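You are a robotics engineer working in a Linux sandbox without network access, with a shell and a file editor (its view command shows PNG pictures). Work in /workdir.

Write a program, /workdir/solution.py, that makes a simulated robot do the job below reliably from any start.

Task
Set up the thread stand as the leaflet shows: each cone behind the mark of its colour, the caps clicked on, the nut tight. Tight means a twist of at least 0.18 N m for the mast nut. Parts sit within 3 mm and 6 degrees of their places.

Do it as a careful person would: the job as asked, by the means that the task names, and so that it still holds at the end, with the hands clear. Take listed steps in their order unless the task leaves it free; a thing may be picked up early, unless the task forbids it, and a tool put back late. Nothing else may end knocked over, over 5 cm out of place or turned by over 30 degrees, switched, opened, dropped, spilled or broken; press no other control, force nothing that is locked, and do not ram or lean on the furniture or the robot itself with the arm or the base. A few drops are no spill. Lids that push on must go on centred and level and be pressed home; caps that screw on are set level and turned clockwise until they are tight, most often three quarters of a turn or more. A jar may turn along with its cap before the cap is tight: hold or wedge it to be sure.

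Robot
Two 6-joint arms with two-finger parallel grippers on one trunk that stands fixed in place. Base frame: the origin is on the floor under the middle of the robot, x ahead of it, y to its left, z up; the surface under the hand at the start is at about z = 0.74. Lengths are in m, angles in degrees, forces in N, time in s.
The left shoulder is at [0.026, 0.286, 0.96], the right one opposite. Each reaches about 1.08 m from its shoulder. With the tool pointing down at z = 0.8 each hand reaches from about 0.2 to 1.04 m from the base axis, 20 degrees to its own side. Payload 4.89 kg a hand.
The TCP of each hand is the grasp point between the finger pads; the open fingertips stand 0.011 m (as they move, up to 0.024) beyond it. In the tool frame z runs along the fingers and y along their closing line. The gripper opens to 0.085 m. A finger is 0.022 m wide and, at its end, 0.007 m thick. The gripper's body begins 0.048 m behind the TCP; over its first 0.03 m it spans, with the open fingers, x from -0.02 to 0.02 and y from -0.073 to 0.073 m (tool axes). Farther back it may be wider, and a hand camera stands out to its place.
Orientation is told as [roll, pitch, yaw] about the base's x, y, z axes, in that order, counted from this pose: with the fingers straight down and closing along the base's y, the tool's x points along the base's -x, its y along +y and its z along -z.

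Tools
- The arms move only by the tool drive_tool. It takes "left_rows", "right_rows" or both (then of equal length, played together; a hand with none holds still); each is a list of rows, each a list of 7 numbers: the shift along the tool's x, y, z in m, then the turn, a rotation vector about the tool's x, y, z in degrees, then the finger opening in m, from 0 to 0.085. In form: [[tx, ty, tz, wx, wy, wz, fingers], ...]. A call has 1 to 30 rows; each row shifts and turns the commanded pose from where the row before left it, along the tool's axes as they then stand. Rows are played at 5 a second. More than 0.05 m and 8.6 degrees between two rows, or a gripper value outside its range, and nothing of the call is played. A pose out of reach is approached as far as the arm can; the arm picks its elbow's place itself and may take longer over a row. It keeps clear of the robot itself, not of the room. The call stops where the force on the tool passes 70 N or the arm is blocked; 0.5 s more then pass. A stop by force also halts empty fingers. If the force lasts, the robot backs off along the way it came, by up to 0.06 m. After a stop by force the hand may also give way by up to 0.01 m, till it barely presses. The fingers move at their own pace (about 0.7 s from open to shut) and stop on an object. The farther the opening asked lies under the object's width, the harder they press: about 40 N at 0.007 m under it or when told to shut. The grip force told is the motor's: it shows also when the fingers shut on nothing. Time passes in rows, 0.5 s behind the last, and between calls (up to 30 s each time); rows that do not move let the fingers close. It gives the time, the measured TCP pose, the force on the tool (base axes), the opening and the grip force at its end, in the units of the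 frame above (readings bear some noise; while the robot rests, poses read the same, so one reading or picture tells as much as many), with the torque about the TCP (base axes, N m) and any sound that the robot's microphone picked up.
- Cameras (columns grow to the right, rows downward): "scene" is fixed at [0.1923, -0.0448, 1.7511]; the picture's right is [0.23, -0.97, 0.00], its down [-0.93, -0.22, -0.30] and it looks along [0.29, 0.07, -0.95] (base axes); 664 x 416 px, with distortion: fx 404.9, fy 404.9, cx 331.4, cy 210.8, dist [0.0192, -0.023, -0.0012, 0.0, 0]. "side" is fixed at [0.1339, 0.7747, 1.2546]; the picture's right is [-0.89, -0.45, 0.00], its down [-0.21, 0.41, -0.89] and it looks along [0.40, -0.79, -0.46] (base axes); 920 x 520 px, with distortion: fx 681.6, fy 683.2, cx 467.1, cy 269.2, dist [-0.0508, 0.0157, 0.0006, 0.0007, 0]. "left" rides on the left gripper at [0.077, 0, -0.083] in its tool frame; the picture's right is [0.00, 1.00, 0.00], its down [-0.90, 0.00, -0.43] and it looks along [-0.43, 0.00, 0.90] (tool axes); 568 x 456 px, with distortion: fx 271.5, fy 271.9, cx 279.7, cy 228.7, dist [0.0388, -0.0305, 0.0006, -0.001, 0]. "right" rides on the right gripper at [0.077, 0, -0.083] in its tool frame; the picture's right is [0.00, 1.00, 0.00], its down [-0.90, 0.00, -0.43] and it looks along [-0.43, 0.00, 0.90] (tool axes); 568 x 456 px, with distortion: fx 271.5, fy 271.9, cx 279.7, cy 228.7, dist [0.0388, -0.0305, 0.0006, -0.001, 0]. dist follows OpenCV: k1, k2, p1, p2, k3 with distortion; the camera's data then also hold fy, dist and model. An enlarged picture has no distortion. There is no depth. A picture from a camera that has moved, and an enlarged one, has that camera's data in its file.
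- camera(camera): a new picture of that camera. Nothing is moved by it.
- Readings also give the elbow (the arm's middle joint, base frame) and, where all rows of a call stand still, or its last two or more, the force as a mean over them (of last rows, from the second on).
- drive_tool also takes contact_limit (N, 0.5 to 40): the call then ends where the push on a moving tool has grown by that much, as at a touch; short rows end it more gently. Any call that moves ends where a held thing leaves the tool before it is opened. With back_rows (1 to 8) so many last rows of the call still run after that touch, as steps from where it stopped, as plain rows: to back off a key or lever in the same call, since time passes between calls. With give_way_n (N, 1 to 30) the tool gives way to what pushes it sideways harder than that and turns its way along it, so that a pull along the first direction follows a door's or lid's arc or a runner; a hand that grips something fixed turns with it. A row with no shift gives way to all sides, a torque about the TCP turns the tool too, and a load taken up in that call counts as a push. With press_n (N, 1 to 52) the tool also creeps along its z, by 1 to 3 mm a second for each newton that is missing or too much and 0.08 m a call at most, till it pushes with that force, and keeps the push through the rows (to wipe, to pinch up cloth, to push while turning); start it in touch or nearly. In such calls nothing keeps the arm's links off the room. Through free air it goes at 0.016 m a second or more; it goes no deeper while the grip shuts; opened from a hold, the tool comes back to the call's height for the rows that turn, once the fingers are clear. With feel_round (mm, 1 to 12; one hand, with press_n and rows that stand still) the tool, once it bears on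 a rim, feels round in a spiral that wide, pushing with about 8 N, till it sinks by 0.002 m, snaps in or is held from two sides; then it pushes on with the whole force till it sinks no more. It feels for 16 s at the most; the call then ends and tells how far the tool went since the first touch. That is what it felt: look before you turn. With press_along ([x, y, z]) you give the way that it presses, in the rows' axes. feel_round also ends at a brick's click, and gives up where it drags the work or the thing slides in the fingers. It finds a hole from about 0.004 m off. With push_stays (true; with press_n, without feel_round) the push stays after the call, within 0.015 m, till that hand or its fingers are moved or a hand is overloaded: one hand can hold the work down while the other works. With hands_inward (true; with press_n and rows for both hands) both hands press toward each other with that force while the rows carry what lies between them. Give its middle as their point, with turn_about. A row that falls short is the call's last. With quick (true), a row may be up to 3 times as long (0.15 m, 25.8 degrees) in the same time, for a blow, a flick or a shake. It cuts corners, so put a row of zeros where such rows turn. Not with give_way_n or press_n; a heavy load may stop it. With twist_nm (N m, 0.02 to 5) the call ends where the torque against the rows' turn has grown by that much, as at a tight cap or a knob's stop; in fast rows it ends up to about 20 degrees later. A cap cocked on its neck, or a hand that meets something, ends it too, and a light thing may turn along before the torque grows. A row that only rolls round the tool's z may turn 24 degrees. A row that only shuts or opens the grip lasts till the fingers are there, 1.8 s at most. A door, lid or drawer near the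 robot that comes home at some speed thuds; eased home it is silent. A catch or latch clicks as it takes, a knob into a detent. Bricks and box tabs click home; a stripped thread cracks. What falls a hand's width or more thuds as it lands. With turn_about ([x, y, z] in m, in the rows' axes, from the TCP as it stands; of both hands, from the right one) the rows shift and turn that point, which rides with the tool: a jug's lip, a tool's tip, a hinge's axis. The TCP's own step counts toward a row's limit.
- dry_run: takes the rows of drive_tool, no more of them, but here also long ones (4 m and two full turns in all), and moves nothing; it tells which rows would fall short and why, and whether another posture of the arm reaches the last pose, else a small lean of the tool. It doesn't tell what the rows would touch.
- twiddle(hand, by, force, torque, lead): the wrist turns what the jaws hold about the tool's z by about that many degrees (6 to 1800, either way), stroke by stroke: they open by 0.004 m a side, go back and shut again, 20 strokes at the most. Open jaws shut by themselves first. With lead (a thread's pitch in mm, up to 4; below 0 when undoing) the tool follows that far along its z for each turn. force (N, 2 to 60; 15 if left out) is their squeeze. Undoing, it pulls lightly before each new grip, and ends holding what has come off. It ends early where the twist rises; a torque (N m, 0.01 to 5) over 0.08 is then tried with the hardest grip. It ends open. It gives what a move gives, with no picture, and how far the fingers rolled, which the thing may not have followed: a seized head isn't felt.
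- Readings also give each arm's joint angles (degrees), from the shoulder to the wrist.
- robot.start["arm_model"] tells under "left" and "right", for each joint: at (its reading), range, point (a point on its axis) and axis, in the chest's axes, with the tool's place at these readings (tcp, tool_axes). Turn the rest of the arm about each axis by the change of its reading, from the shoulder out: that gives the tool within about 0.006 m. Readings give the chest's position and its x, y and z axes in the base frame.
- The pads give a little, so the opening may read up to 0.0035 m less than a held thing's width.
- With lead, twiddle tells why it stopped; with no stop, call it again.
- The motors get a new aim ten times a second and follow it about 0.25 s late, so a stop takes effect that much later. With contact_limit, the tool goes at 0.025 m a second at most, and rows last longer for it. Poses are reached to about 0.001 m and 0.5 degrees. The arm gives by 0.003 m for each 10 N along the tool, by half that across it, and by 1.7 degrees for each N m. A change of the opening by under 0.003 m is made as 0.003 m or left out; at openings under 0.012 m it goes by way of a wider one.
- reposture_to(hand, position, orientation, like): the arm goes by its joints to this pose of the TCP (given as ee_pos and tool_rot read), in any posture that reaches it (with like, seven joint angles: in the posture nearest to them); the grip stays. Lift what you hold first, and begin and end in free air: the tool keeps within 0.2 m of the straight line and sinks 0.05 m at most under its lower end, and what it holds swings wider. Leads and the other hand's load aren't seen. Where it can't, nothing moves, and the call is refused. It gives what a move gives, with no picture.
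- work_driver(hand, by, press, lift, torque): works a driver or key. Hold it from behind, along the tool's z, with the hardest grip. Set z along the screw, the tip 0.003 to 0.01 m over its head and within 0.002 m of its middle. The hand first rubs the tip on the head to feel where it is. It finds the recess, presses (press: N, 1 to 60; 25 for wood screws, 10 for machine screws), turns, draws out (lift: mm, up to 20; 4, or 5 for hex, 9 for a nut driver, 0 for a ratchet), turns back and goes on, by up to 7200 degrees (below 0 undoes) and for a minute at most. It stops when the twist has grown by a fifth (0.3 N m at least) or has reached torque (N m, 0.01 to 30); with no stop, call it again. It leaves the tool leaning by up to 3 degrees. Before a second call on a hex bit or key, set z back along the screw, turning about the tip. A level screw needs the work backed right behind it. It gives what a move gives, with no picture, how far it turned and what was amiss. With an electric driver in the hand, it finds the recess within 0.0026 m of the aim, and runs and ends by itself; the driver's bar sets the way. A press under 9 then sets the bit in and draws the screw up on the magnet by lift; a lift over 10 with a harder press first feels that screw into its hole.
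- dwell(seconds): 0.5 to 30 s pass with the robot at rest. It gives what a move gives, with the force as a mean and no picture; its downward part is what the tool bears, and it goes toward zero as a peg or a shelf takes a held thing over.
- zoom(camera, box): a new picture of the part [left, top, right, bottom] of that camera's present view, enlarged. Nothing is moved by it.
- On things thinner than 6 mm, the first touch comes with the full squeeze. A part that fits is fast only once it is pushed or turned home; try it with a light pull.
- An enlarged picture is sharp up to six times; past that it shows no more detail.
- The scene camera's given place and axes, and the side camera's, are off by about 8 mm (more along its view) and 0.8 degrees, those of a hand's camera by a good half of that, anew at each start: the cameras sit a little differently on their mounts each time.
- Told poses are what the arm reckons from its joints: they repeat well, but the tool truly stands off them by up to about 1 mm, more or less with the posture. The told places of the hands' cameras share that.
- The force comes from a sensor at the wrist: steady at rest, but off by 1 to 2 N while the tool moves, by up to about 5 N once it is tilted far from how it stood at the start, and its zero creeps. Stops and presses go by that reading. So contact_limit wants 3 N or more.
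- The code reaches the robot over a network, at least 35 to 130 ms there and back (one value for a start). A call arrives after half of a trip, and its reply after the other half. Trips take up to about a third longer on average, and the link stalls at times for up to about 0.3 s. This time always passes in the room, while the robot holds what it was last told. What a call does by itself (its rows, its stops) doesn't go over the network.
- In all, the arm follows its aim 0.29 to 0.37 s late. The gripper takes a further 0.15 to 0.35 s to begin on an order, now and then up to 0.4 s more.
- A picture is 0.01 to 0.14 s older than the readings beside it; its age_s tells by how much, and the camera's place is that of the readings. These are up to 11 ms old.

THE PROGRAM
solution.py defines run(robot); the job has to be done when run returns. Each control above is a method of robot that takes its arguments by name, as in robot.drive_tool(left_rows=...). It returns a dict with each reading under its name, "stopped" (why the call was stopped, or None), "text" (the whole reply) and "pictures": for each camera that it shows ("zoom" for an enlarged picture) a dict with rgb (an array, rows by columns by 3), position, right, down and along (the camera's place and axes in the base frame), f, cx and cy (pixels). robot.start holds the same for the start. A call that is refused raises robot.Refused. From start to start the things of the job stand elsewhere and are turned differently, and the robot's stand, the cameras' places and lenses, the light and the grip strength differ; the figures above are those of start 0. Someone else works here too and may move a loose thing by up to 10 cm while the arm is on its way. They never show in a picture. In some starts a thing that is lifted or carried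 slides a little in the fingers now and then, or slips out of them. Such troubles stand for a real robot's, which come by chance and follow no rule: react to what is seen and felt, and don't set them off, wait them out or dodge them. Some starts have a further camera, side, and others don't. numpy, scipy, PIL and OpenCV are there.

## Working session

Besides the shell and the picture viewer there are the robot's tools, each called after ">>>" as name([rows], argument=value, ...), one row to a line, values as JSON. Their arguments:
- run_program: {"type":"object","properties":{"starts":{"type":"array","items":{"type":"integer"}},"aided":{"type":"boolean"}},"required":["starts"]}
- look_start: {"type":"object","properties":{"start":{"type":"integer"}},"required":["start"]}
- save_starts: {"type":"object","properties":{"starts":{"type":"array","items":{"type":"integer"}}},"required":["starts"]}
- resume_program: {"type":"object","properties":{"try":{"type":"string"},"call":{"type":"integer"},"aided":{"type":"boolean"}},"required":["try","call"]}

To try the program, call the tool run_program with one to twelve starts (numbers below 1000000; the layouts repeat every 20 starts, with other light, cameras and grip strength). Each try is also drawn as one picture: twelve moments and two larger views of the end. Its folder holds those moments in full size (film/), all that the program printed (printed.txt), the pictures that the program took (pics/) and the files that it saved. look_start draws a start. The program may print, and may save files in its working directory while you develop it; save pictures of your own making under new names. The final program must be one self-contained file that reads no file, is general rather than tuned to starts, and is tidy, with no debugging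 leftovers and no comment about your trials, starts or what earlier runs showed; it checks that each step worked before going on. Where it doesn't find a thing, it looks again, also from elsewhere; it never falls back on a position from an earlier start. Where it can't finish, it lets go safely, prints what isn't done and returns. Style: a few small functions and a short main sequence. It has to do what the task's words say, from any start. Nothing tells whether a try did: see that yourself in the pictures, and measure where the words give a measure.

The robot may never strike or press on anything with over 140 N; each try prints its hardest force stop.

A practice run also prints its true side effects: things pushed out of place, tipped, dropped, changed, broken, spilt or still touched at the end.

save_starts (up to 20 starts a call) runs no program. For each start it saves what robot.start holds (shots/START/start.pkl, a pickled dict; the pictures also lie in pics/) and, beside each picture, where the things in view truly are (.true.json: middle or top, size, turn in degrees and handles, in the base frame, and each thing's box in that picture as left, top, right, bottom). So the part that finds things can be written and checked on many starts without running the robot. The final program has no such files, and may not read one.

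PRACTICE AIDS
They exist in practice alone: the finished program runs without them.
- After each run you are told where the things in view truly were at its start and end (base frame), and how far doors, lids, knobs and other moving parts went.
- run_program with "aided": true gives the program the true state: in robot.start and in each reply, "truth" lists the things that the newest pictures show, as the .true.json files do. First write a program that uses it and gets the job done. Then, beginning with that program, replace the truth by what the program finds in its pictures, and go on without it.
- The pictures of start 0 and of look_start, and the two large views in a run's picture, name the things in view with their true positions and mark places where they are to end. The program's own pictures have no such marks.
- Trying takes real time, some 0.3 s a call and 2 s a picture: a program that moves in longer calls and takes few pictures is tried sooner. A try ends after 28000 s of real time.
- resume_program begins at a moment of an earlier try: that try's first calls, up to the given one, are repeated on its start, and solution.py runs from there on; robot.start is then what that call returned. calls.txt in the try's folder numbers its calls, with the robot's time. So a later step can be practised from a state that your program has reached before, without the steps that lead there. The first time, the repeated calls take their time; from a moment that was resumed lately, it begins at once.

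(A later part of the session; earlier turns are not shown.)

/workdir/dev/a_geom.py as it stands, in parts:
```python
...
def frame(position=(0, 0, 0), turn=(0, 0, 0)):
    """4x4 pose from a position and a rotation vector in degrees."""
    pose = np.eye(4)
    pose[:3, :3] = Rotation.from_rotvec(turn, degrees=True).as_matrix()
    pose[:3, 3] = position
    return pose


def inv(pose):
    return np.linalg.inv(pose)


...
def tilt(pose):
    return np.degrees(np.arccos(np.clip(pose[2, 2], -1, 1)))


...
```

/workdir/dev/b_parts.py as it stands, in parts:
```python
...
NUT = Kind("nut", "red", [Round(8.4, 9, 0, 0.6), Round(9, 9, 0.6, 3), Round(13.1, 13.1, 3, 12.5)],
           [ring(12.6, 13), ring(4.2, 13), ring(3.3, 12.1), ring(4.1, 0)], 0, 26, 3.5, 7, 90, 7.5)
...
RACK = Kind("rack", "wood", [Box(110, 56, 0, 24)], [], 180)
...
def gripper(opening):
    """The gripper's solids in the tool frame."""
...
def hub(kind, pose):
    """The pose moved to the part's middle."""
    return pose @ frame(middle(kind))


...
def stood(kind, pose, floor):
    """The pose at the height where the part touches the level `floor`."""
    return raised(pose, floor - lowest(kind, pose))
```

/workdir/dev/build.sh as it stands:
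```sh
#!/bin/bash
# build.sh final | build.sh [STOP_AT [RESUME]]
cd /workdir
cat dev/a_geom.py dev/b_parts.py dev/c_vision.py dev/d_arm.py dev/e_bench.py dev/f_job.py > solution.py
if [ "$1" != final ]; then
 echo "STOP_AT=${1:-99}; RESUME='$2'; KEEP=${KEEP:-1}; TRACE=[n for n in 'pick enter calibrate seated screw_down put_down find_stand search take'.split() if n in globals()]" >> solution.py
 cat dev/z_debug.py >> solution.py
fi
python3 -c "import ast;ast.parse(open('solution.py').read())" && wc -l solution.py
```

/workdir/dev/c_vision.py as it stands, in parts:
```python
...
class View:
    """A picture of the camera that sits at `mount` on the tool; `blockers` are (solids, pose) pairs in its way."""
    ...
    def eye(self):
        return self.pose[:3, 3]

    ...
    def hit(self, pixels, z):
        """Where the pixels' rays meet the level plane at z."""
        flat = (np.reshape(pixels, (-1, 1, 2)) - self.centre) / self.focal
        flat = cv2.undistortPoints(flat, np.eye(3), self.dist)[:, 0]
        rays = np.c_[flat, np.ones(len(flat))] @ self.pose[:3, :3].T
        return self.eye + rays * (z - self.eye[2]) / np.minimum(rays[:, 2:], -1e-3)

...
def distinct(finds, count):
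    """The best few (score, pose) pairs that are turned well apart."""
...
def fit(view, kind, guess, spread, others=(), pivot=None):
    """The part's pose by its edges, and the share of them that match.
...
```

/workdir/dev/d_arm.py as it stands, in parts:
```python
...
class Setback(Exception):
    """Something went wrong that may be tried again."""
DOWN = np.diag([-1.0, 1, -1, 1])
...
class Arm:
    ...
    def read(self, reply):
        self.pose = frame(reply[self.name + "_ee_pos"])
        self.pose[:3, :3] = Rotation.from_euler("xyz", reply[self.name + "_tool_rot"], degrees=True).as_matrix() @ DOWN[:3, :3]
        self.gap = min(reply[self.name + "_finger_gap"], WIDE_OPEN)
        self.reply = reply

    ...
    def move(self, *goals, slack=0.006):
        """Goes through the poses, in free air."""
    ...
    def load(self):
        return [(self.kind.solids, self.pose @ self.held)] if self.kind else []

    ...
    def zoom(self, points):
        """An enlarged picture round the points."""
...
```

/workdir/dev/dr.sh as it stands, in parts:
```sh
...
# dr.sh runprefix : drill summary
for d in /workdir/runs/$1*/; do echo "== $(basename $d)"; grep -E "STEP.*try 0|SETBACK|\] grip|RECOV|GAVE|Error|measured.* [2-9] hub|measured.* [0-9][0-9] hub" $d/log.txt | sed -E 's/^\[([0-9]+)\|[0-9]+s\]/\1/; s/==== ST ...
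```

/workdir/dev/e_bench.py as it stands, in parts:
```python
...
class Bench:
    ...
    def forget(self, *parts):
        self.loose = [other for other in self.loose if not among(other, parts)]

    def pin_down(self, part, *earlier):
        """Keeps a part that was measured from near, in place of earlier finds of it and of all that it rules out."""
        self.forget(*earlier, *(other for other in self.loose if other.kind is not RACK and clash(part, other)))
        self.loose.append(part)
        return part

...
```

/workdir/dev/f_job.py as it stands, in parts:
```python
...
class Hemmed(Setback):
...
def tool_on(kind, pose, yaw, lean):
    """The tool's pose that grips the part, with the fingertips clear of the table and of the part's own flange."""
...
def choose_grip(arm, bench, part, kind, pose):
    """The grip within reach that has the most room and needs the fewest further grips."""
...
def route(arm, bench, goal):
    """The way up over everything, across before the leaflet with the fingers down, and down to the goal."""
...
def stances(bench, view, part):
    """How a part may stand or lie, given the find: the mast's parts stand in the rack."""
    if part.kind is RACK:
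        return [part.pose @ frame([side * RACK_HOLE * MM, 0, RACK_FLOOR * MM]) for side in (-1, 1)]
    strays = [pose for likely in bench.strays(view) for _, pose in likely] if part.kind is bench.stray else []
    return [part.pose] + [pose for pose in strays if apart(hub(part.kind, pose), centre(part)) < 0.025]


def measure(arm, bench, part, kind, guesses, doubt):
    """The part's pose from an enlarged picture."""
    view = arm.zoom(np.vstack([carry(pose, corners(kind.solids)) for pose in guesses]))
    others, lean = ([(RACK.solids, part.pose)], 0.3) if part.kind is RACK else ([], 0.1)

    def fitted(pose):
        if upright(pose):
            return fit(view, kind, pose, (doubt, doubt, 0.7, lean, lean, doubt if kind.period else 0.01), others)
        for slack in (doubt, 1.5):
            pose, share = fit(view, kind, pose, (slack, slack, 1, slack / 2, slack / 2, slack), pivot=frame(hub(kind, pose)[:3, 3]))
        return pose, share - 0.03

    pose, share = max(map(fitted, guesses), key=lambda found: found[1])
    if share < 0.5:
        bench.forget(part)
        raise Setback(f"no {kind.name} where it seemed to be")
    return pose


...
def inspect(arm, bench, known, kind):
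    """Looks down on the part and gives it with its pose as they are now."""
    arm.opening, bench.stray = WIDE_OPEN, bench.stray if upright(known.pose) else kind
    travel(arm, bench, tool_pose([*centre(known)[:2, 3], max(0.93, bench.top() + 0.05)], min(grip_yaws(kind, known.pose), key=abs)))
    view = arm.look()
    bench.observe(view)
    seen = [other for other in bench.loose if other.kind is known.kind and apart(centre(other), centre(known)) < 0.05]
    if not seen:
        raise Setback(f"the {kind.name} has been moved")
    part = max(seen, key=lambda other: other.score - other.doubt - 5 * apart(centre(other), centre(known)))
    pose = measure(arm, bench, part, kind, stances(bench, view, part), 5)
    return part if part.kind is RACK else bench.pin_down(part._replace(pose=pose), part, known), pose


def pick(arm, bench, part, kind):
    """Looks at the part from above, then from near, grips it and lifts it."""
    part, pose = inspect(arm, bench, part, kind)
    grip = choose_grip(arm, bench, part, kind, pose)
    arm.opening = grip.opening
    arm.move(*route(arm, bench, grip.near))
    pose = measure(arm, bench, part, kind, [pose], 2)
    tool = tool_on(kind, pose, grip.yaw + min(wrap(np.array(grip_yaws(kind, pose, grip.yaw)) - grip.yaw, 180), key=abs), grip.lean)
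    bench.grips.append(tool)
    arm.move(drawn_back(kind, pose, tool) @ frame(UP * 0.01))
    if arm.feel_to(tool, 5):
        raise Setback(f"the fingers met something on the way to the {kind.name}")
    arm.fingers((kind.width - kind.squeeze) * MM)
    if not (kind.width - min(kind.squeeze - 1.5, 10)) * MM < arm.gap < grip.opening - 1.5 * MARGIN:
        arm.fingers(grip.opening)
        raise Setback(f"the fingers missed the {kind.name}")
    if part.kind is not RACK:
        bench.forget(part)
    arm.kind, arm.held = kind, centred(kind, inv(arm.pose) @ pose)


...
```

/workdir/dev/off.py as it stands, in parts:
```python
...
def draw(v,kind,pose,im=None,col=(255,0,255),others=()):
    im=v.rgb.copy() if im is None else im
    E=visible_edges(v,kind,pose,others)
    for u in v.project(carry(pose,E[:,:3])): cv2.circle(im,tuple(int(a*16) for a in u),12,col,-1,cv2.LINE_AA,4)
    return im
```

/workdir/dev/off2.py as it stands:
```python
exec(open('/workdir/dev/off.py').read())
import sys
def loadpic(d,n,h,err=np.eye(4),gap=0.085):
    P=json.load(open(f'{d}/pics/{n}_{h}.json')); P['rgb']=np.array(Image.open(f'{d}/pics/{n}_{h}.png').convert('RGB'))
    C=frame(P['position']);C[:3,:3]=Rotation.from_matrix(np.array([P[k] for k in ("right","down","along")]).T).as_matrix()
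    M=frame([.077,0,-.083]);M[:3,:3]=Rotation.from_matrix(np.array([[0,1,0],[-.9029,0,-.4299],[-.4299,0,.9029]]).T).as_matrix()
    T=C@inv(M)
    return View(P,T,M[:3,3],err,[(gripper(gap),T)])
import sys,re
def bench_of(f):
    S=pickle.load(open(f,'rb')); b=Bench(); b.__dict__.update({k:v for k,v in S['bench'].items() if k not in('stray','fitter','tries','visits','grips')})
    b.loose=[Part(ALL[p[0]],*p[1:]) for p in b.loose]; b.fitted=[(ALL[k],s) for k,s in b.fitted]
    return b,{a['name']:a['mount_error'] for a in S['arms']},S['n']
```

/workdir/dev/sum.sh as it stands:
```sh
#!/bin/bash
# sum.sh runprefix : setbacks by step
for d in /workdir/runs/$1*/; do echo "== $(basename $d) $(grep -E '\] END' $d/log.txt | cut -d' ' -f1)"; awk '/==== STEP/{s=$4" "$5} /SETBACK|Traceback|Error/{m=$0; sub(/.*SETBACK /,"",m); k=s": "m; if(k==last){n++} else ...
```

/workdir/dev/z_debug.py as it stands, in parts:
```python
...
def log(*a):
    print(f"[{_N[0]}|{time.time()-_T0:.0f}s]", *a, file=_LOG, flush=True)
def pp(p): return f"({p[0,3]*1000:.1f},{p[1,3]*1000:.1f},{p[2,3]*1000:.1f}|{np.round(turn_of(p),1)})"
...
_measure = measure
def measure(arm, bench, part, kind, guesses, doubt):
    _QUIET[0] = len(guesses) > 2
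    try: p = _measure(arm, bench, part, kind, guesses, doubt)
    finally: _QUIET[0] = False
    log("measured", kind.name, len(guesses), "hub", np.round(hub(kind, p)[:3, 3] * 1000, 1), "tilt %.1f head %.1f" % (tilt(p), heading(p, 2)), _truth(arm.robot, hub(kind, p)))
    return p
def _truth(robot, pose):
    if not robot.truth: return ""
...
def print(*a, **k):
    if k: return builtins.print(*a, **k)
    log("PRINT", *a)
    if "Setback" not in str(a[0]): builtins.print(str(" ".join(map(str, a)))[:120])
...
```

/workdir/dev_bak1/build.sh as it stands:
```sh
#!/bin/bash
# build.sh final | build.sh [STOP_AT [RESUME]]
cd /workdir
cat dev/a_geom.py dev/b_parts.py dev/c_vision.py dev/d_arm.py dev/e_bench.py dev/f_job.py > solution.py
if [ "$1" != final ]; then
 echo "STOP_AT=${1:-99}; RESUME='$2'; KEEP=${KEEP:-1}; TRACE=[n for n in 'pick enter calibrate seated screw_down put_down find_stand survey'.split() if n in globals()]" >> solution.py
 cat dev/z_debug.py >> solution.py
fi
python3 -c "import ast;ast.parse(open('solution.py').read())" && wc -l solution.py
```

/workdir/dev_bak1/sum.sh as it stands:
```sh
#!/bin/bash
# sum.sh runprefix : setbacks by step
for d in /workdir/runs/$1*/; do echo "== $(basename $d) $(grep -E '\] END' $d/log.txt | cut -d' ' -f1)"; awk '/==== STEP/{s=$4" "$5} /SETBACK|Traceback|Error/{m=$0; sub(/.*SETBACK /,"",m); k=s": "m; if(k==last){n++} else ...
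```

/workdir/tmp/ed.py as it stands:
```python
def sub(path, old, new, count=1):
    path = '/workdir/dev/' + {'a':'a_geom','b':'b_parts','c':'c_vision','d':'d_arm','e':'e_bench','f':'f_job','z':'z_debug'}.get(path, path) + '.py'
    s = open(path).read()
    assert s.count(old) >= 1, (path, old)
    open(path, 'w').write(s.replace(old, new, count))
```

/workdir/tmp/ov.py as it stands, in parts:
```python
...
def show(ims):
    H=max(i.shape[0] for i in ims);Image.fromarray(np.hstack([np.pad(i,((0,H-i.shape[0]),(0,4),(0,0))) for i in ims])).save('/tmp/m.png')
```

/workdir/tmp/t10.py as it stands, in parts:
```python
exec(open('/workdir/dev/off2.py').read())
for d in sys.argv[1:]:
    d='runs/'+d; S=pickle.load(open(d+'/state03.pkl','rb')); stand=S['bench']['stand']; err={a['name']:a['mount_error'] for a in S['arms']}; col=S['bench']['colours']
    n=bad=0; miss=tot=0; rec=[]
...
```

```bash
cd /workdir && cat > tmp/t11.py <<'E'
exec(open('/workdir/dev/off2.py').read())
def zoomview(d,num,err):
    P=json.load(open(f'{d}/pics/{num}_zoom.json')); P['rgb']=np.array(Image.open(f'{d}/pics/{num}_zoom.png').convert('RGB'))
    C=frame(P['position']);C[:3,:3]=Rotation.from_matrix(np.array([P[k] for k in ("right","down","along")]).T).as_matrix()
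    M=frame([.077,0,-.083]);M[:3,:3]=Rotation.from_matrix(np.array([[0,1,0],[-.9029,0,-.4299],[-.4299,0,.9029]]).T).as_matrix()
    T=C@inv(M); return View(P,T,M[:3,3],err,[(gripper(.085),T)])
ims=[]
for d in sys.argv[1:]:
  d='runs/'+d; S=pickle.load(open(d+'/state03.pkl','rb')); err={a['name']:a['mount_error'] for a in S['arms']}
  L=open(d+'/log.txt').read()
  zs=[os.path.basename(f).split('_')[0] for f in glob.glob(d+'/pics/*zoom.json')]
  for m in re.finditer(r'\[(\d+)\|\d+s\] measured nut (\d+) hub \[ *([-\d.]+) +([-\d.]+) +([-\d.]+) *\] tilt ([\d.]+)',L):
    n=int(m[1]); mm=list(re.finditer(r'drive (l|r) .*? t [\d.]+ \[([^\]]*)\]',L[:m.start()]))[-1]; h={'l':'left','r':'right'}[mm[1]]; pos=np.array(eval(mm[2]))
    c=[z for z in zs if abs(int(z)-n)<40]
    V=[zoomview(d,z,err[h]) for z in c]; i=np.argmin([np.linalg.norm(v.tool[:3,3]-pos) for v in V]); v=V[i]
    x,y=float(m[3])/1000,float(m[4])/1000; z=S['bench']['table']
    up=frame([x,y,z]); dn=stood(NUT,frame([x,y,.75],(180,0,0)),z)
    a=fit(v,NUT,up,(5,5,.7,.1,.1,.01))
    p=dn
    for sl in (5,1.5): p,s=fit(v,NUT,p,(sl,sl,1,sl/2,sl/2,sl),pivot=frame(hub(NUT,p)[:3,3]))
    print(n,c[i],m[2],'logged tilt',m[6],'up %.2f'%a[1],'down %.2f'%s,pp(p))
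    ims.append(cv2.resize(draw(v,NUT,p),(280,224))); cv2.putText(ims[-1],str(n),(5,20),0,.7,(0,0,0),2)
ims+= [ims[0]*0]*(-len(ims)%5)
Image.fromarray(np.vstack([np.hstack(ims[i:i+5]) for i in range(0,len(ims),5)])).save('tmp/m.png')
E
python3 tmp/t11.py 026_start58
```

```text
473 473 1 logged tilt 0.0 up 0.90 down 0.96 (784.5,-111.8,752.7|[-179.7    0.4   -0.4])
476 453 1 logged tilt 0.0 up 0.00 down 0.00 (782.3,-115.9,752.4|[180.   0.   0.])
533 532 15 logged tilt 0.0 up 0.00 down 0.00 (814.6,66.2,752.4|[180.   0.   0.])
536 525 1 logged tilt 0.0 up 0.00 down 0.00 (814.7,66.4,752.4|[180.   0.   0.])
592 584 15 logged tilt 179.6 up 0.00 down 0.00 (758.3,49.0,752.4|[180.   0.   0.])
595 588 1 logged tilt 178.9 up 0.00 down 0.00 (758.8,49.4,752.4|[180.   0.   0.])
610 584 15 logged tilt 0.0 up 0.00 down 0.00 (746.9,415.9,752.4|[180.   0.   0.])
613 588 1 logged tilt 0.0 up 0.00 down 0.00 (746.3,416.6,752.4|[180.   0.   0.])
669 646 15 logged tilt 178.8 up 0.14 down 0.14 (742.6,51.8,753.1|[-179.5   -0.     1.3])
672 649 1 logged tilt 178.5 up 0.00 down 0.00 (717.6,64.2,752.4|[180.   0.   0.])
687 664 15 logged tilt 89.0 up 0.66 down 0.81 (748.4,415.8,753.1|[179.    0.3   0.5])
691 657 1 logged tilt 88.4 up 0.00 down 0.00 (737.8,425.6,752.4|[180.   0.   0.])
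736 744 15 logged tilt 0.0 up 0.50 down 0.53 (739.9,428.7,752.5|[178.3  -1.7  -0.4])
739 755 1 logged tilt 0.0 up 0.28 down 0.38 (729.6,436.7,752.9|[178.5  -1.7   0.6])
```

View /workdir/tmp/m.png

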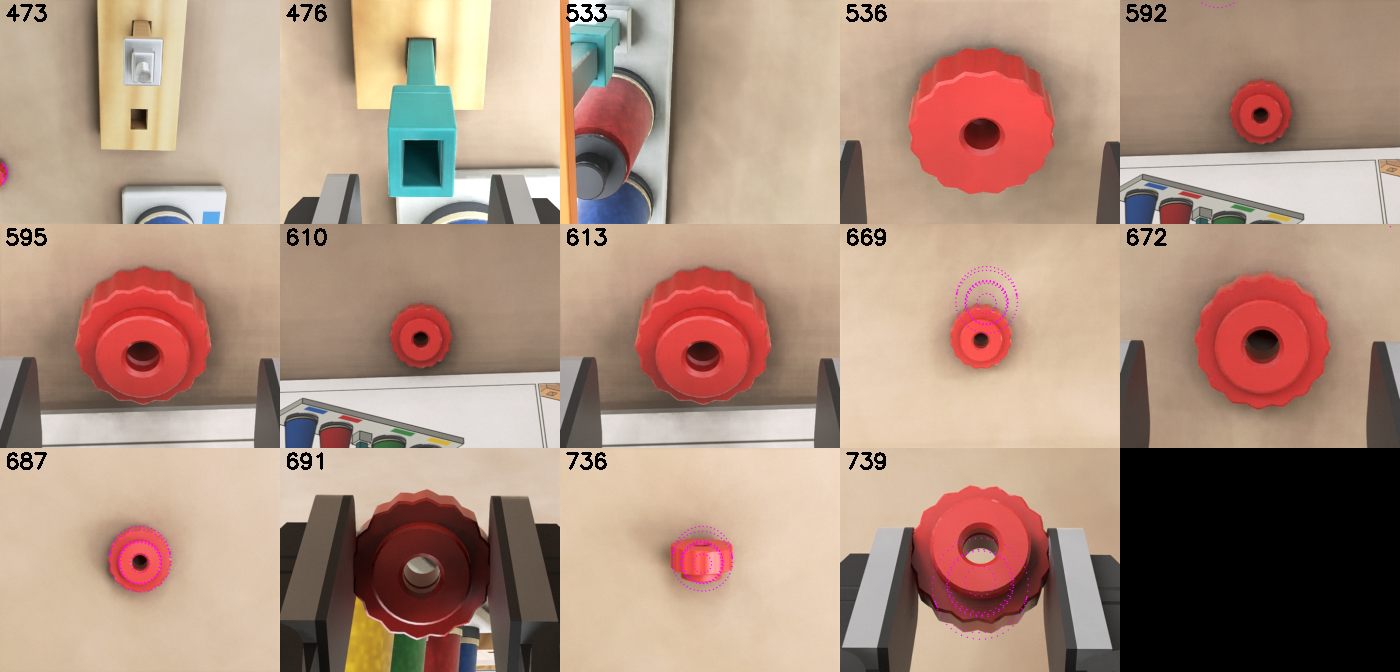

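```bash
cd /workdir && cat > tmp/t11.py <<'E'
exec(open('/workdir/dev/off2.py').read())
def zoomview(d,num,err):
    P=json.load(open(f'{d}/pics/{num}_zoom.json')); P['rgb']=np.array(Image.open(f'{d}/pics/{num}_zoom.png').convert('RGB'))
    C=frame(P['position']);C[:3,:3]=Rotation.from_matrix(np.array([P[k] for k in ("right","down","along")]).T).as_matrix()
    M=frame([.077,0,-.083]);M[:3,:3]=Rotation.from_matrix(np.array([[0,1,0],[-.9029,0,-.4299],[-.4299,0,.9029]]).T).as_matrix()
    T=C@inv(M); return View(P,T,M[:3,3],err,[(gripper(.085),T)])
ims=[]
for d in sys.argv[1:]:
  d='runs/'+d; S=pickle.load(open(d+'/state03.pkl','rb')); err={a['name']:a['mount_error'] for a in S['arms']}; z=S['bench']['table']
  for num in sorted((os.path.basename(f).split('_')[0] for f in glob.glob(d+'/pics/*zoom.json')),key=int):
    if int(num)<450: continue
    v=zoomview(d,num,np.eye(4)); r=np.int32(v.rgb); m=(r[...,0]>150)&(r[...,0]>1.8*r[...,1])&(r[...,2]>.6*r[...,1])
    if m.mean()<.01 or ((r.max(2)-r.min(2)>60)&~m).mean()>.25 and 0: continue
    px=np.argwhere(m)[:,::-1]; P=v.hit(px,z+.008); 
    if not .0055<P[:,:2].std(0).mean()<.0085 or tilt(v.tool@DOWN)>5: continue
    x,y=P.mean(0)[:2]
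    up=frame([x,y,z]); dn=stood(NUT,frame([x,y,.75],(180,0,0)),z)
    a=fit(v,NUT,up,(3,3,1.5,.1,.1,.01))
    p=dn
    for sl in (3,1.5): p,s=fit(v,NUT,p,(sl,sl,1,sl/2,sl/2,sl),pivot=frame(hub(NUT,p)[:3,3]))
    ims.append(cv2.resize(draw(v,NUT,p if s-.03>a[1] else a[0]),(220,176))); cv2.putText(ims[-1],f'{num} up{a[1]:.2f} dn{s:.2f}',(3,16),0,.55,(0,0,0),2)
ims=ims[:18]; ims+= [ims[0]*0]*(-len(ims)%6)
Image.fromarray(np.vstack([np.hstack(ims[i:i+6]) for i in range(0,len(ims),6)])).save('tmp/m.png')
E
python3 tmp/t11.py 026_start58 026_start57
```

```text
(no output)
```

View /workdir/tmp/m.png

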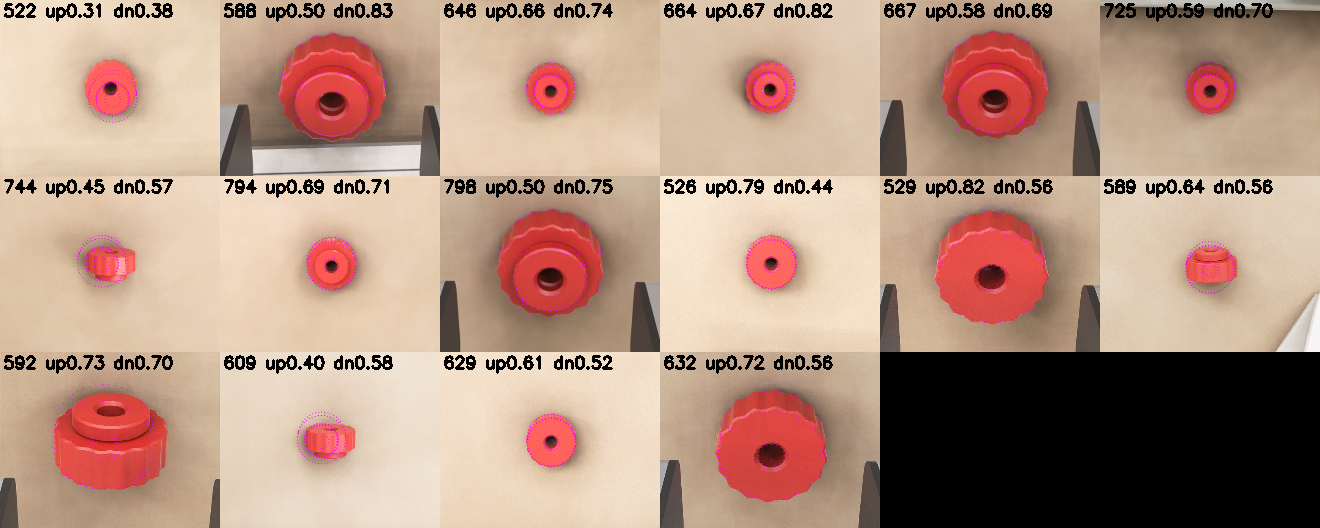

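```bash
cd /workdir && cat > tmp/p.py <<'E'
exec(open('/workdir/tmp/ed.py').read())
sub('f', '''    """The part's pose from an enlarged picture."""''', '''    """The poses that the part may have by an enlarged picture, the likeliest first."""''')
sub('f', '''    pose, share = max(map(fitted, guesses), key=lambda found: found[1])
    if share < 0.5:
        bench.forget(part)
        raise Setback(f"no {kind.name} where it seemed to be")
    return pose
''', '''    finds = distinct([fitted(pose)[::-1] for pose in guesses], 5)
    if finds[0][0] < 0.5:
        bench.forget(part)
        raise Setback(f"no {kind.name} where it seemed to be")
    return [pose for share, pose in finds if share > finds[0][0] - 0.2]
''')
sub('f', '''"""Looks down on the part and gives it with its pose as they are now."""''', '''"""Looks down on the part and gives it as it is now, with its likely poses."""''')
sub('f', '''    pose = measure(arm, bench, part, kind, stances(bench, view, part), 5)
    return part if part.kind is RACK else bench.pin_down(part._replace(pose=pose), part, known), pose
''', '''    poses = measure(arm, bench, part, kind, stances(bench, view, part), 5)
    return part if part.kind is RACK else bench.pin_down(part._replace(pose=poses[0]), part, known), poses
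''')
s = open('/workdir/dev/f_job.py').read()
a, b = s.index("def pick("), s.index("    tool = tool_on(kind, pose, grip.yaw + min(")
s = s[:a] + '''def approach(arm, bench, part, kind, poses):
    """Brings the open fingers before the part; gives the grip and the part's pose as seen from there."""
    for _ in range(3):
        grip = choose_grip(arm, bench, part, kind, poses[0])
        arm.opening = grip.opening
        arm.move(*route(arm, bench, grip.near))
        planned, poses = poses[0], measure(arm, bench, part, kind, poses, 2)
        if planned[:3, 2] @ poses[0][:3, 2] > 0.9:
            return grip, poses[0]
    raise Setback(f"it is not clear how the {kind.name} lies")


def pick(arm, bench, part, kind):
    """Looks at the part from above, then from near, and grips it."""
    part, poses = inspect(arm, bench, part, kind)
    grip, pose = approach(arm, bench, part, kind, poses)
''' + s[b:]
open('/workdir/dev/f_job.py', 'w').write(s)
sub('z', '''    try: p = _measure(arm, bench, part, kind, guesses, doubt)
    finally: _QUIET[0] = False
''', '''    try: ps = _measure(arm, bench, part, kind, guesses, doubt); p = ps[0]
    finally: _QUIET[0] = False
''')
sub('z', '''hub(kind, p)))
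    return p
''', '''hub(kind, p)))
    return ps
''')
E
python3 tmp/p.py && KEEP=0 dev/build.sh 99
```

```text
1750 solution.py
```

>>> run_program(starts=[42,58,59,44,47,48,49,52])

```text
start 42: the program ran to its end; ended at 939 s after 619 calls; force stops 0; side effects: none; picture: runs/027_start42/film.png
truly, at the start (base frame, m): thread stand base middle [0.472, 0.07, 0.801], turned -90.0 degrees; cone cushion middle [0.57, 0.201, 0.744], turned -122.0 degrees; cone holder middle [0.315, 0.431, 0.758], turned 43.0 degrees; thread cone middle [0.58, 0.299, 0.782], turned -80.0 degrees; cone cushion middle [0.373, 0.066, 0.744], turned 81.0 degrees; cone holder middle [0.424, 0.44, 0.758], turned 90.0 degrees; thread cone middle [0.437, 0.308, 0.782], turned -84.0 degrees; cone cushion middle [0.286, -0.252, 0.744], turned -155.0 degrees; cone holder middle [0.571, 0.121, 0.758], turned -102.0 degrees; thread cone middle [0.638, 0.39, 0.782], turned -66.0 degrees; cone cushion middle [0.372, -0.046, 0.744], turned -121.0 degrees; cone holder middle [0.369, 0.221, 0.758], turned -148.0 degrees; thread cone middle [0.519, 0.418, 0.782], turned -98.0 degrees; mast foot middle [0.505, -0.156, 0.795], turned -85.0 degrees; mast rod middle [0.511, -0.215, 0.802], turned -85.0 degrees; thread guide bar middle [0.305, 0.07, 0.745], turned -90.0 degrees
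truly, at the end (base frame, m): thread stand base middle [0.472, 0.07, 0.801], turned -90.0 degrees; cone cushion middle [0.48, 0.193, 0.758], turned 117.0 degrees; cone holder middle [0.48, -0.052, 0.781], turned 22.0 degrees; thread cone middle [0.48, 0.191, 0.805], turned -169.0 degrees; cone cushion middle [0.48, 0.122, 0.758], turned -12.0 degrees; cone holder middle [0.48, 0.192, 0.781], turned 1.0 degrees; thread cone middle [0.481, 0.123, 0.805], turned -175.0 degrees; cone cushion middle [0.48, -0.052, 0.758], turned -68.0 degrees; cone holder middle [0.48, 0.018, 0.781], turned -20.0 degrees; thread cone middle [0.479, 0.018, 0.805], turned 23.0 degrees; cone cushion middle [0.48, 0.018, 0.758], turned -32.0 degrees; cone holder middle [0.48, 0.122, 0.781], turned 119.0 degrees; thread cone middle [0.48, -0.053, 0.805], turned -9.0 degrees; mast foot middle [0.48, 0.07, 0.805], turned -91.0 degrees; mast rod middle [0.48, 0.07, 0.892], turned -91.0 degrees; thread guide bar middle [0.48, 0.07, 0.933], turned 93.0 degrees
The thread stand is set up.

start 58: the program ran to its end; ended at 848 s after 525 calls; force stops 0; side effects: none; picture: runs/027_start58/film.png
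truly, at the start (base frame, m): thread stand base middle [0.631, 0.063, 0.801], turned -91.0 degrees; cone cushion middle [0.533, 0.507, 0.744], turned 156.0 degrees; cone holder middle [0.516, 0.384, 0.758], turned 4.0 degrees; thread cone middle [0.761, 0.276, 0.782], turned -113.0 degrees; cone cushion middle [0.759, -0.013, 0.744], turned 42.0 degrees; cone holder middle [0.521, 0.273, 0.758], turned -110.0 degrees; thread cone middle [0.658, 0.272, 0.782], turned -84.0 degrees; cone cushion middle [0.756, 0.151, 0.744], turned -134.0 degrees; cone holder middle [0.539, -0.053, 0.758], turned 4.0 degrees; thread cone middle [0.798, 0.407, 0.782], turned 135.0 degrees; cone cushion middle [0.458, -0.149, 0.744], turned 173.0 degrees; cone holder middle [0.461, 0.443, 0.758], turned -179.0 degrees; thread cone middle [0.673, 0.371, 0.782], turned -96.0 degrees; mast foot middle [0.657, -0.169, 0.795], turned -93.0 degrees; mast rod middle [0.655, -0.229, 0.802], turned -93.0 degrees; thread guide bar middle [0.484, 0.039, 0.745], turned -88.0 degrees
truly, at the end (base frame, m): thread stand base middle [0.631, 0.063, 0.801], turned -91.0 degrees; cone cushion middle [0.641, 0.184, 0.758], turned 70.0 degrees; cone holder middle [0.64, 0.114, 0.781], turned -85.0 degrees; thread cone middle [0.641, 0.185, 0.805], turned 156.0 degrees; cone cushion middle [0.637, -0.059, 0.758], turned 139.0 degrees; cone holder middle [0.638, 0.011, 0.781], turned -23.0 degrees; thread cone middle [0.639, 0.115, 0.805], turned 156.0 degrees; cone cushion middle [0.64, 0.114, 0.758], turned 133.0 degrees; cone holder middle [0.64, 0.185, 0.781], turned -86.0 degrees; thread cone middle [0.639, 0.01, 0.805], turned -135.0 degrees; cone cushion middle [0.638, 0.01, 0.758], turned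 -108.0 degrees; cone holder middle [0.637, -0.059, 0.781], turned -90.0 degrees; thread cone middle [0.638, -0.059, 0.805], turned -7.0 degrees; mast foot middle [0.639, 0.063, 0.805], turned 88.0 degrees; mast rod middle [0.639, 0.063, 0.892], turned 88.0 degrees; thread guide bar middle [0.639, 0.063, 0.933], turned -89.0 degrees
The thread stand is set up.

start 59: the program ran to its end; ended at 954 s after 621 calls; force stops 0; side effects: none; picture: runs/027_start59/film.png
truly, at the start (base frame, m): thread stand base middle [0.475, -0.039, 0.801], turned -95.0 degrees; cone cushion middle [0.313, 0.277, 0.744], turned 14.0 degrees; cone holder middle [0.28, 0.155, 0.758], turned -131.0 degrees; thread cone middle [0.603, 0.201, 0.782], turned 134.0 degrees; cone cushion middle [0.367, 0.102, 0.744], turned -90.0 degrees; cone holder middle [0.62, 0.391, 0.758], turned -68.0 degrees; thread cone middle [0.446, 0.182, 0.782], turned -76.0 degrees; cone cushion middle [0.591, -0.064, 0.744], turned -83.0 degrees; cone holder middle [0.352, 0.352, 0.758], turned 60.0 degrees; thread cone middle [0.586, 0.291, 0.782], turned -90.0 degrees; cone cushion middle [0.451, -0.453, 0.744], turned -173.0 degrees; cone holder middle [0.616, 0.047, 0.758], turned 2.0 degrees; thread cone middle [0.484, 0.297, 0.782], turned -89.0 degrees; mast foot middle [0.495, -0.279, 0.795], turned -82.0 degrees; mast rod middle [0.504, -0.338, 0.802], turned -82.0 degrees; thread guide bar middle [0.267, -0.089, 0.745], turned -87.0 degrees
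truly, at the end (base frame, m): thread stand base middle [0.475, -0.039, 0.801], turned -95.0 degrees; cone cushion middle [0.473, -0.161, 0.758], turned -5.0 degrees; cone holder middle [0.494, 0.082, 0.781], turned 135.0 degrees; thread cone middle [0.494, 0.083, 0.805], turned 39.0 degrees; cone cushion middle [0.494, 0.082, 0.758], turned 174.0 degrees; cone holder middle [0.488, 0.013, 0.781], turned -163.0 degrees; thread cone middle [0.488, 0.013, 0.805], turned -170.0 degrees; cone cushion middle [0.479, -0.091, 0.758], turned 13.0 degrees; cone holder middle [0.473, -0.161, 0.781], turned 150.0 degrees; thread cone middle [0.478, -0.093, 0.805], turned -5.0 degrees; cone cushion middle [0.488, 0.012, 0.758], turned 96.0 degrees; cone holder middle [0.478, -0.092, 0.781], turned 85.0 degrees; thread cone middle [0.473, -0.161, 0.805], turned -4.0 degrees; mast foot middle [0.483, -0.039, 0.805], turned -96.0 degrees; mast rod middle [0.483, -0.039, 0.892], turned -97.0 degrees; thread guide bar middle [0.483, -0.039, 0.933], turned -93.0 degrees
The thread stand is set up.

start 44: the program ran to its end; ended at 1067 s after 650 calls; force stops 0; side effects: none; picture: runs/027_start44/film.png
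truly, at the start (base frame, m): thread stand base middle [0.561, 0.061, 0.801], turned -92.0 degrees; cone cushion middle [0.451, 0.156, 0.744], turned 104.0 degrees; cone holder middle [0.789, 0.424, 0.758], turned -30.0 degrees; thread cone middle [0.667, 0.296, 0.782], turned -90.0 degrees; cone cushion middle [0.712, 0.21, 0.744], turned -164.0 degrees; cone holder middle [0.861, 0.309, 0.758], turned 88.0 degrees; thread cone middle [0.486, 0.271, 0.782], turned -85.0 degrees; cone cushion middle [0.461, -0.03, 0.744], turned -12.0 degrees; cone holder middle [0.659, 0.121, 0.758], turned 123.0 degrees; thread cone middle [0.659, 0.38, 0.782], turned -90.0 degrees; cone cushion middle [0.434, -0.314, 0.744], turned 137.0 degrees; cone holder middle [0.385, 0.461, 0.758], turned 54.0 degrees; thread cone middle [0.589, 0.301, 0.782], turned -1.0 degrees; mast foot middle [0.609, -0.153, 0.795], turned -90.0 degrees; mast rod middle [0.609, -0.213, 0.802], turned -90.0 degrees; thread guide bar middle [0.369, -0.071, 0.745], turned 87.0 degrees
truly, at the end (base frame, m): thread stand base middle [0.561, 0.061, 0.801], turned -92.0 degrees; cone cushion middle [0.571, 0.113, 0.758], turned 13.0 degrees; cone holder middle [0.571, 0.112, 0.781], turned -117.0 degrees; thread cone middle [0.574, 0.182, 0.805], turned 178.0 degrees; cone cushion middle [0.574, 0.182, 0.758], turned 73.0 degrees; cone holder middle [0.565, -0.061, 0.781], turned 105.0 degrees; thread cone middle [0.572, 0.112, 0.805], turned -173.0 degrees; cone cushion middle [0.565, -0.062, 0.758], turned 69.0 degrees; cone holder middle [0.568, 0.008, 0.781], turned -133.0 degrees; thread cone middle [0.567, 0.008, 0.805], turned -2.0 degrees; cone cushion middle [0.568, 0.008, 0.758], turned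 -141.0 degrees; cone holder middle [0.574, 0.182, 0.781], turned -35.0 degrees; thread cone middle [0.565, -0.061, 0.805], turned 87.0 degrees; mast foot middle [0.57, 0.06, 0.805], turned -92.0 degrees; mast rod middle [0.57, 0.06, 0.892], turned -94.0 degrees; thread guide bar middle [0.57, 0.06, 0.933], turned -90.0 degrees
The thread stand is set up.

start 47: the program ran to its end; ended at 899 s after 570 calls; force stops 0; side effects: none; picture: runs/027_start47/film.png
truly, at the start (base frame, m): thread stand base middle [0.582, -0.058, 0.801], turned -90.0 degrees; cone cushion middle [0.45, -0.077, 0.744], turned 4.0 degrees; cone holder middle [0.542, 0.401, 0.758], turned 129.0 degrees; thread cone middle [0.694, 0.13, 0.782], turned -107.0 degrees; cone cushion middle [0.707, -0.067, 0.744], turned -60.0 degrees; cone holder middle [0.43, 0.031, 0.758], turned 21.0 degrees; thread cone middle [0.599, 0.164, 0.782], turned -117.0 degrees; cone cushion middle [0.386, -0.382, 0.744], turned 108.0 degrees; cone holder middle [0.474, 0.156, 0.758], turned -164.0 degrees; thread cone middle [0.72, 0.272, 0.782], turned -91.0 degrees; cone cushion middle [0.46, -0.167, 0.744], turned -87.0 degrees; cone holder middle [0.44, 0.284, 0.758], turned -137.0 degrees; thread cone middle [0.593, 0.287, 0.782], turned -94.0 degrees; mast foot middle [0.615, -0.285, 0.795], turned -96.0 degrees; mast rod middle [0.609, -0.345, 0.802], turned -96.0 degrees; thread guide bar middle [0.358, -0.061, 0.745], turned -85.0 degrees
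truly, at the end (base frame, m): thread stand base middle [0.582, -0.058, 0.801], turned -90.0 degrees; cone cushion middle [0.591, -0.18, 0.758], turned 97.0 degrees; cone holder middle [0.591, -0.18, 0.781], turned -144.0 degrees; thread cone middle [0.59, 0.064, 0.805], turned 164.0 degrees; cone cushion middle [0.59, -0.006, 0.758], turned -157.0 degrees; cone holder middle [0.59, 0.064, 0.781], turned -65.0 degrees; thread cone middle [0.59, -0.006, 0.805], turned 154.0 degrees; cone cushion middle [0.591, -0.111, 0.758], turned -163.0 degrees; cone holder middle [0.591, -0.111, 0.781], turned -67.0 degrees; thread cone middle [0.591, -0.111, 0.805], turned -1.0 degrees; cone cushion middle [0.59, 0.064, 0.758], turned -175.0 degrees; cone holder middle [0.59, -0.007, 0.781], turned 133.0 degrees; thread cone middle [0.592, -0.18, 0.805], turned -5.0 degrees; mast foot middle [0.59, -0.058, 0.805], turned 89.0 degrees; mast rod middle [0.59, -0.058, 0.892], turned 88.0 degrees; thread guide bar middle [0.59, -0.058, 0.933], turned 92.0 degrees
The thread stand is set up.

start 48: the program ran to its end; ended at 1138 s after 695 calls; force stops 0; side effects: none; picture: runs/027_start48/film.png
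truly, at the start (base frame, m): thread stand base middle [0.61, -0.047, 0.801], turned 103.0 degrees; cone cushion middle [0.384, 0.331, 0.744], turned 98.0 degrees; cone holder middle [0.397, 0.188, 0.758], turned -15.0 degrees; thread cone middle [0.69, 0.2, 0.782], turned -94.0 degrees; cone cushion middle [0.483, 0.007, 0.744], turned -97.0 degrees; cone holder middle [0.474, 0.216, 0.758], turned 164.0 degrees; thread cone middle [0.469, 0.124, 0.782], turned -113.0 degrees; cone cushion middle [0.48, -0.075, 0.744], turned -90.0 degrees; cone holder middle [0.565, 0.315, 0.758], turned 18.0 degrees; thread cone middle [0.79, 0.207, 0.782], turned -57.0 degrees; cone cushion middle [0.427, -0.401, 0.744], turned -7.0 degrees; cone holder middle [0.636, 0.406, 0.758], turned 158.0 degrees; thread cone middle [0.591, 0.236, 0.782], turned -93.0 degrees; mast foot middle [0.603, -0.301, 0.795], turned -82.0 degrees; mast rod middle [0.612, -0.36, 0.802], turned -82.0 degrees; thread guide bar middle [0.416, -0.08, 0.745], turned 94.0 degrees
truly, at the end (base frame, m): thread stand base middle [0.61, -0.047, 0.801], turned 103.0 degrees; cone cushion middle [0.575, 0.07, 0.758], turned 22.0 degrees; cone holder middle [0.591, 0.002, 0.781], turned -97.0 degrees; thread cone middle [0.631, -0.167, 0.805], turned -30.0 degrees; cone cushion middle [0.63, -0.168, 0.758], turned 54.0 degrees; cone holder middle [0.614, -0.1, 0.781], turned -124.0 degrees; thread cone middle [0.614, -0.1, 0.805], turned -10.0 degrees; cone cushion middle [0.614, -0.099, 0.758], turned -29.0 degrees; cone holder middle [0.575, 0.07, 0.781], turned -28.0 degrees; thread cone middle [0.591, 0.003, 0.805], turned -135.0 degrees; cone cushion middle [0.591, 0.002, 0.758], turned -87.0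 degrees; cone holder middle [0.63, -0.168, 0.781], turned -99.0 degrees; thread cone middle [0.575, 0.071, 0.805], turned 85.0 degrees; mast foot middle [0.602, -0.048, 0.805], turned 102.0 degrees; mast rod middle [0.602, -0.048, 0.892], turned 101.0 degrees; thread guide bar middle [0.602, -0.048, 0.933], turned -76.0 degrees
The thread stand is set up.

start 49: the program ran to its end; ended at 1221 s after 733 calls; force stops 0; side effects: none; picture: runs/027_start49/film.png
truly, at the start (base frame, m): thread stand base middle [0.623, -0.144, 0.801], turned -82.0 degrees; cone cushion middle [0.44, 0.007, 0.744], turned -163.0 degrees; cone holder middle [0.473, -0.094, 0.758], turned -113.0 degrees; thread cone middle [0.663, 0.073, 0.782], turned -88.0 degrees; cone cushion middle [0.494, -0.25, 0.744], turned 82.0 degrees; cone holder middle [0.625, 0.254, 0.758], turned -97.0 degrees; thread cone middle [0.568, 0.099, 0.782], turned -78.0 degrees; cone cushion middle [0.345, -0.415, 0.744], turned -69.0 degrees; cone holder middle [0.517, 0.022, 0.758], turned -168.0 degrees; thread cone middle [0.702, 0.176, 0.782], turned -80.0 degrees; cone cushion middle [0.622, -0.51, 0.744], turned -96.0 degrees; cone holder middle [0.38, 0.256, 0.758], turned -74.0 degrees; thread cone middle [0.45, 0.103, 0.782], turned -83.0 degrees; mast foot middle [0.578, -0.373, 0.795], turned -92.0 degrees; mast rod middle [0.577, -0.433, 0.802], turned -92.0 degrees; thread guide bar middle [0.345, -0.211, 0.745], turned -87.0 degrees
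truly, at the end (base frame, m): thread stand base middle [0.623, -0.144, 0.801], turned -82.0 degrees; cone cushion middle [0.624, -0.092, 0.758], turned 77.0 degrees; cone holder middle [0.637, -0.195, 0.781], turned -13.0 degrees; thread cone middle [0.615, -0.022, 0.805], turned -171.0 degrees; cone cushion middle [0.638, -0.195, 0.758], turned 174.0 degrees; cone holder middle [0.624, -0.091, 0.781], turned 168.0 degrees; thread cone middle [0.624, -0.091, 0.805], turned -159.0 degrees; cone cushion middle [0.647, -0.264, 0.758], turned 22.0 degrees; cone holder middle [0.614, -0.022, 0.781], turned 116.0 degrees; thread cone middle [0.638, -0.196, 0.805], turned 21.0 degrees; cone cushion middle [0.614, -0.022, 0.758], turned -157.0 degrees; cone holder middle [0.647, -0.264, 0.781], turned 73.0 degrees; thread cone middle [0.647, -0.263, 0.805], turned 20.0 degrees; mast foot middle [0.631, -0.143, 0.805], turned 96.0 degrees; mast rod middle [0.631, -0.143, 0.892], turned 96.0 degrees; thread guide bar middle [0.631, -0.143, 0.933], turned -80.0 degrees
The thread stand is set up.

start 52: the program ran to its end; ended at 1229 s after 721 calls; force stops 0; side effects: none; picture: runs/027_start52/film.png
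truly, at the start (base frame, m): thread stand base middle [0.699, -0.034, 0.801], turned 77.0 degrees; cone cushion middle [0.561, -0.152, 0.744], turned 50.0 degrees; cone holder middle [0.675, 0.387, 0.758], turned 3.0 degrees; thread cone middle [0.741, 0.19, 0.782], turned 5.0 degrees; cone cushion middle [0.452, 0.193, 0.744], turned 46.0 degrees; cone holder middle [0.43, 0.367, 0.758], turned -112.0 degrees; thread cone middle [0.578, 0.195, 0.782], turned -68.0 degrees; cone cushion middle [0.387, -0.165, 0.744], turned -41.0 degrees; cone holder middle [0.848, 0.221, 0.758], turned -31.0 degrees; thread cone middle [0.719, 0.274, 0.782], turned -106.0 degrees; cone cushion middle [0.559, -0.44, 0.744], turned -45.0 degrees; cone holder middle [0.421, 0.098, 0.758], turned 1.0 degrees; thread cone middle [0.602, 0.3, 0.782], turned -90.0 degrees; mast foot middle [0.66, -0.26, 0.795], turned -90.0 degrees; mast rod middle [0.66, -0.32, 0.802], turned -90.0 degrees; thread guide bar middle [0.488, -0.038, 0.745], turned -88.0 degrees
truly, at the end (base frame, m): thread stand base middle [0.699, -0.033, 0.801], turned 77.0 degrees; cone cushion middle [0.679, -0.082, 0.758], turned 118.0 degrees; cone holder middle [0.703, 0.019, 0.781], turned -99.0 degrees; thread cone middle [0.663, -0.15, 0.805], turned 82.0 degrees; cone cushion middle [0.703, 0.019, 0.758], turned -59.0 degrees; cone holder middle [0.663, -0.15, 0.781], turned -38.0 degrees; thread cone middle [0.68, -0.083, 0.805], turned 3.0 degrees; cone cushion middle [0.72, 0.087, 0.758], turned -150.0 degrees; cone holder middle [0.72, 0.087, 0.781], turned -104.0 degrees; thread cone middle [0.703, 0.02, 0.805], turned 151.0 degrees; cone cushion middle [0.663, -0.151, 0.758], turned 32.0 degrees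; cone holder middle [0.679, -0.082, 0.781], turned 57.0 degrees; thread cone middle [0.72, 0.088, 0.805], turned 44.0 degrees; mast foot middle [0.691, -0.031, 0.805], turned 76.0 degrees; mast rod middle [0.691, -0.031, 0.892], turned -105.0 degrees; thread guide bar middle [0.691, -0.031, 0.933], turned 79.0 degrees
The thread stand is set up.
```

```bash
cd /workdir; N=16 dev/sum.sh 027; rm -rf dev_bak2; cp -r dev dev_bak2; for d in runs/027_*; do echo -n "$d: "; awk '/> screw_down/{f=1} f' $d/log.txt | grep -E "drive . 1 t" | grep -v "gap 0.0[3-8]" | tail -7 | sed -E 's/.*Tq \[[^,]*,[^,]*, *([-0-9.]+)\].*/\1/' | tr '\n' ' '; echo; done
```

```text
== 027_start42 [619|1620s]
  [263|407s] 9 green: no green cone where it seemed to be
  [367|565s] 12 cap: the cap missed the pin
== 027_start44 [650|1757s]
  [58|106s] 0 cushion: the cushion left the fingers
  [172|280s] 4 holder: no holder where it seemed to be
  [210|350s] 4 holder: the holder left the fingers
== 027_start47 [570|1478s]
  [419|819s] 18 guide: the guide bar left the fingers
== 027_start48 [695|1638s]
  [73|133s] 1 cushion: no cushion where it seemed to be
  [117|197s] 1 cushion: the cushion missed the pin
  [255|417s] 8 yellow: the yellow cone left the fingers
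  [288|464s] 8 yellow: a blue cone is in the way
  [480|817s] 14 cap: the cap missed the pin
  [510|881s] 15 cap: the cap missed the pin
== 027_start49 [733|1888s]
  [116|200s] 3 cushion: no cushion where it seemed to be
  [242|392s] 7 holder: the holder left the fingers
  [426|722s] 13 cap: the cap missed the pin
  [538|1040s] 18 guide: the guide bar left the fingers x2
== 027_start52 [721|1790s]
  [139|236s] 4 holder: the holder left the fingers x2
  [394|684s] 11 blue: the blue cone left the fingers
== 027_start58 [525|1445s]
== 027_start59 [621|1383s]
  [116|194s] 3 cushion: no cushion where it seemed to be
runs/027_start42: 
runs/027_start44: 
runs/027_start47: 
runs/027_start48: 
runs/027_start49: 
runs/027_start52: 
runs/027_start58: 
runs/027_start59: 
```

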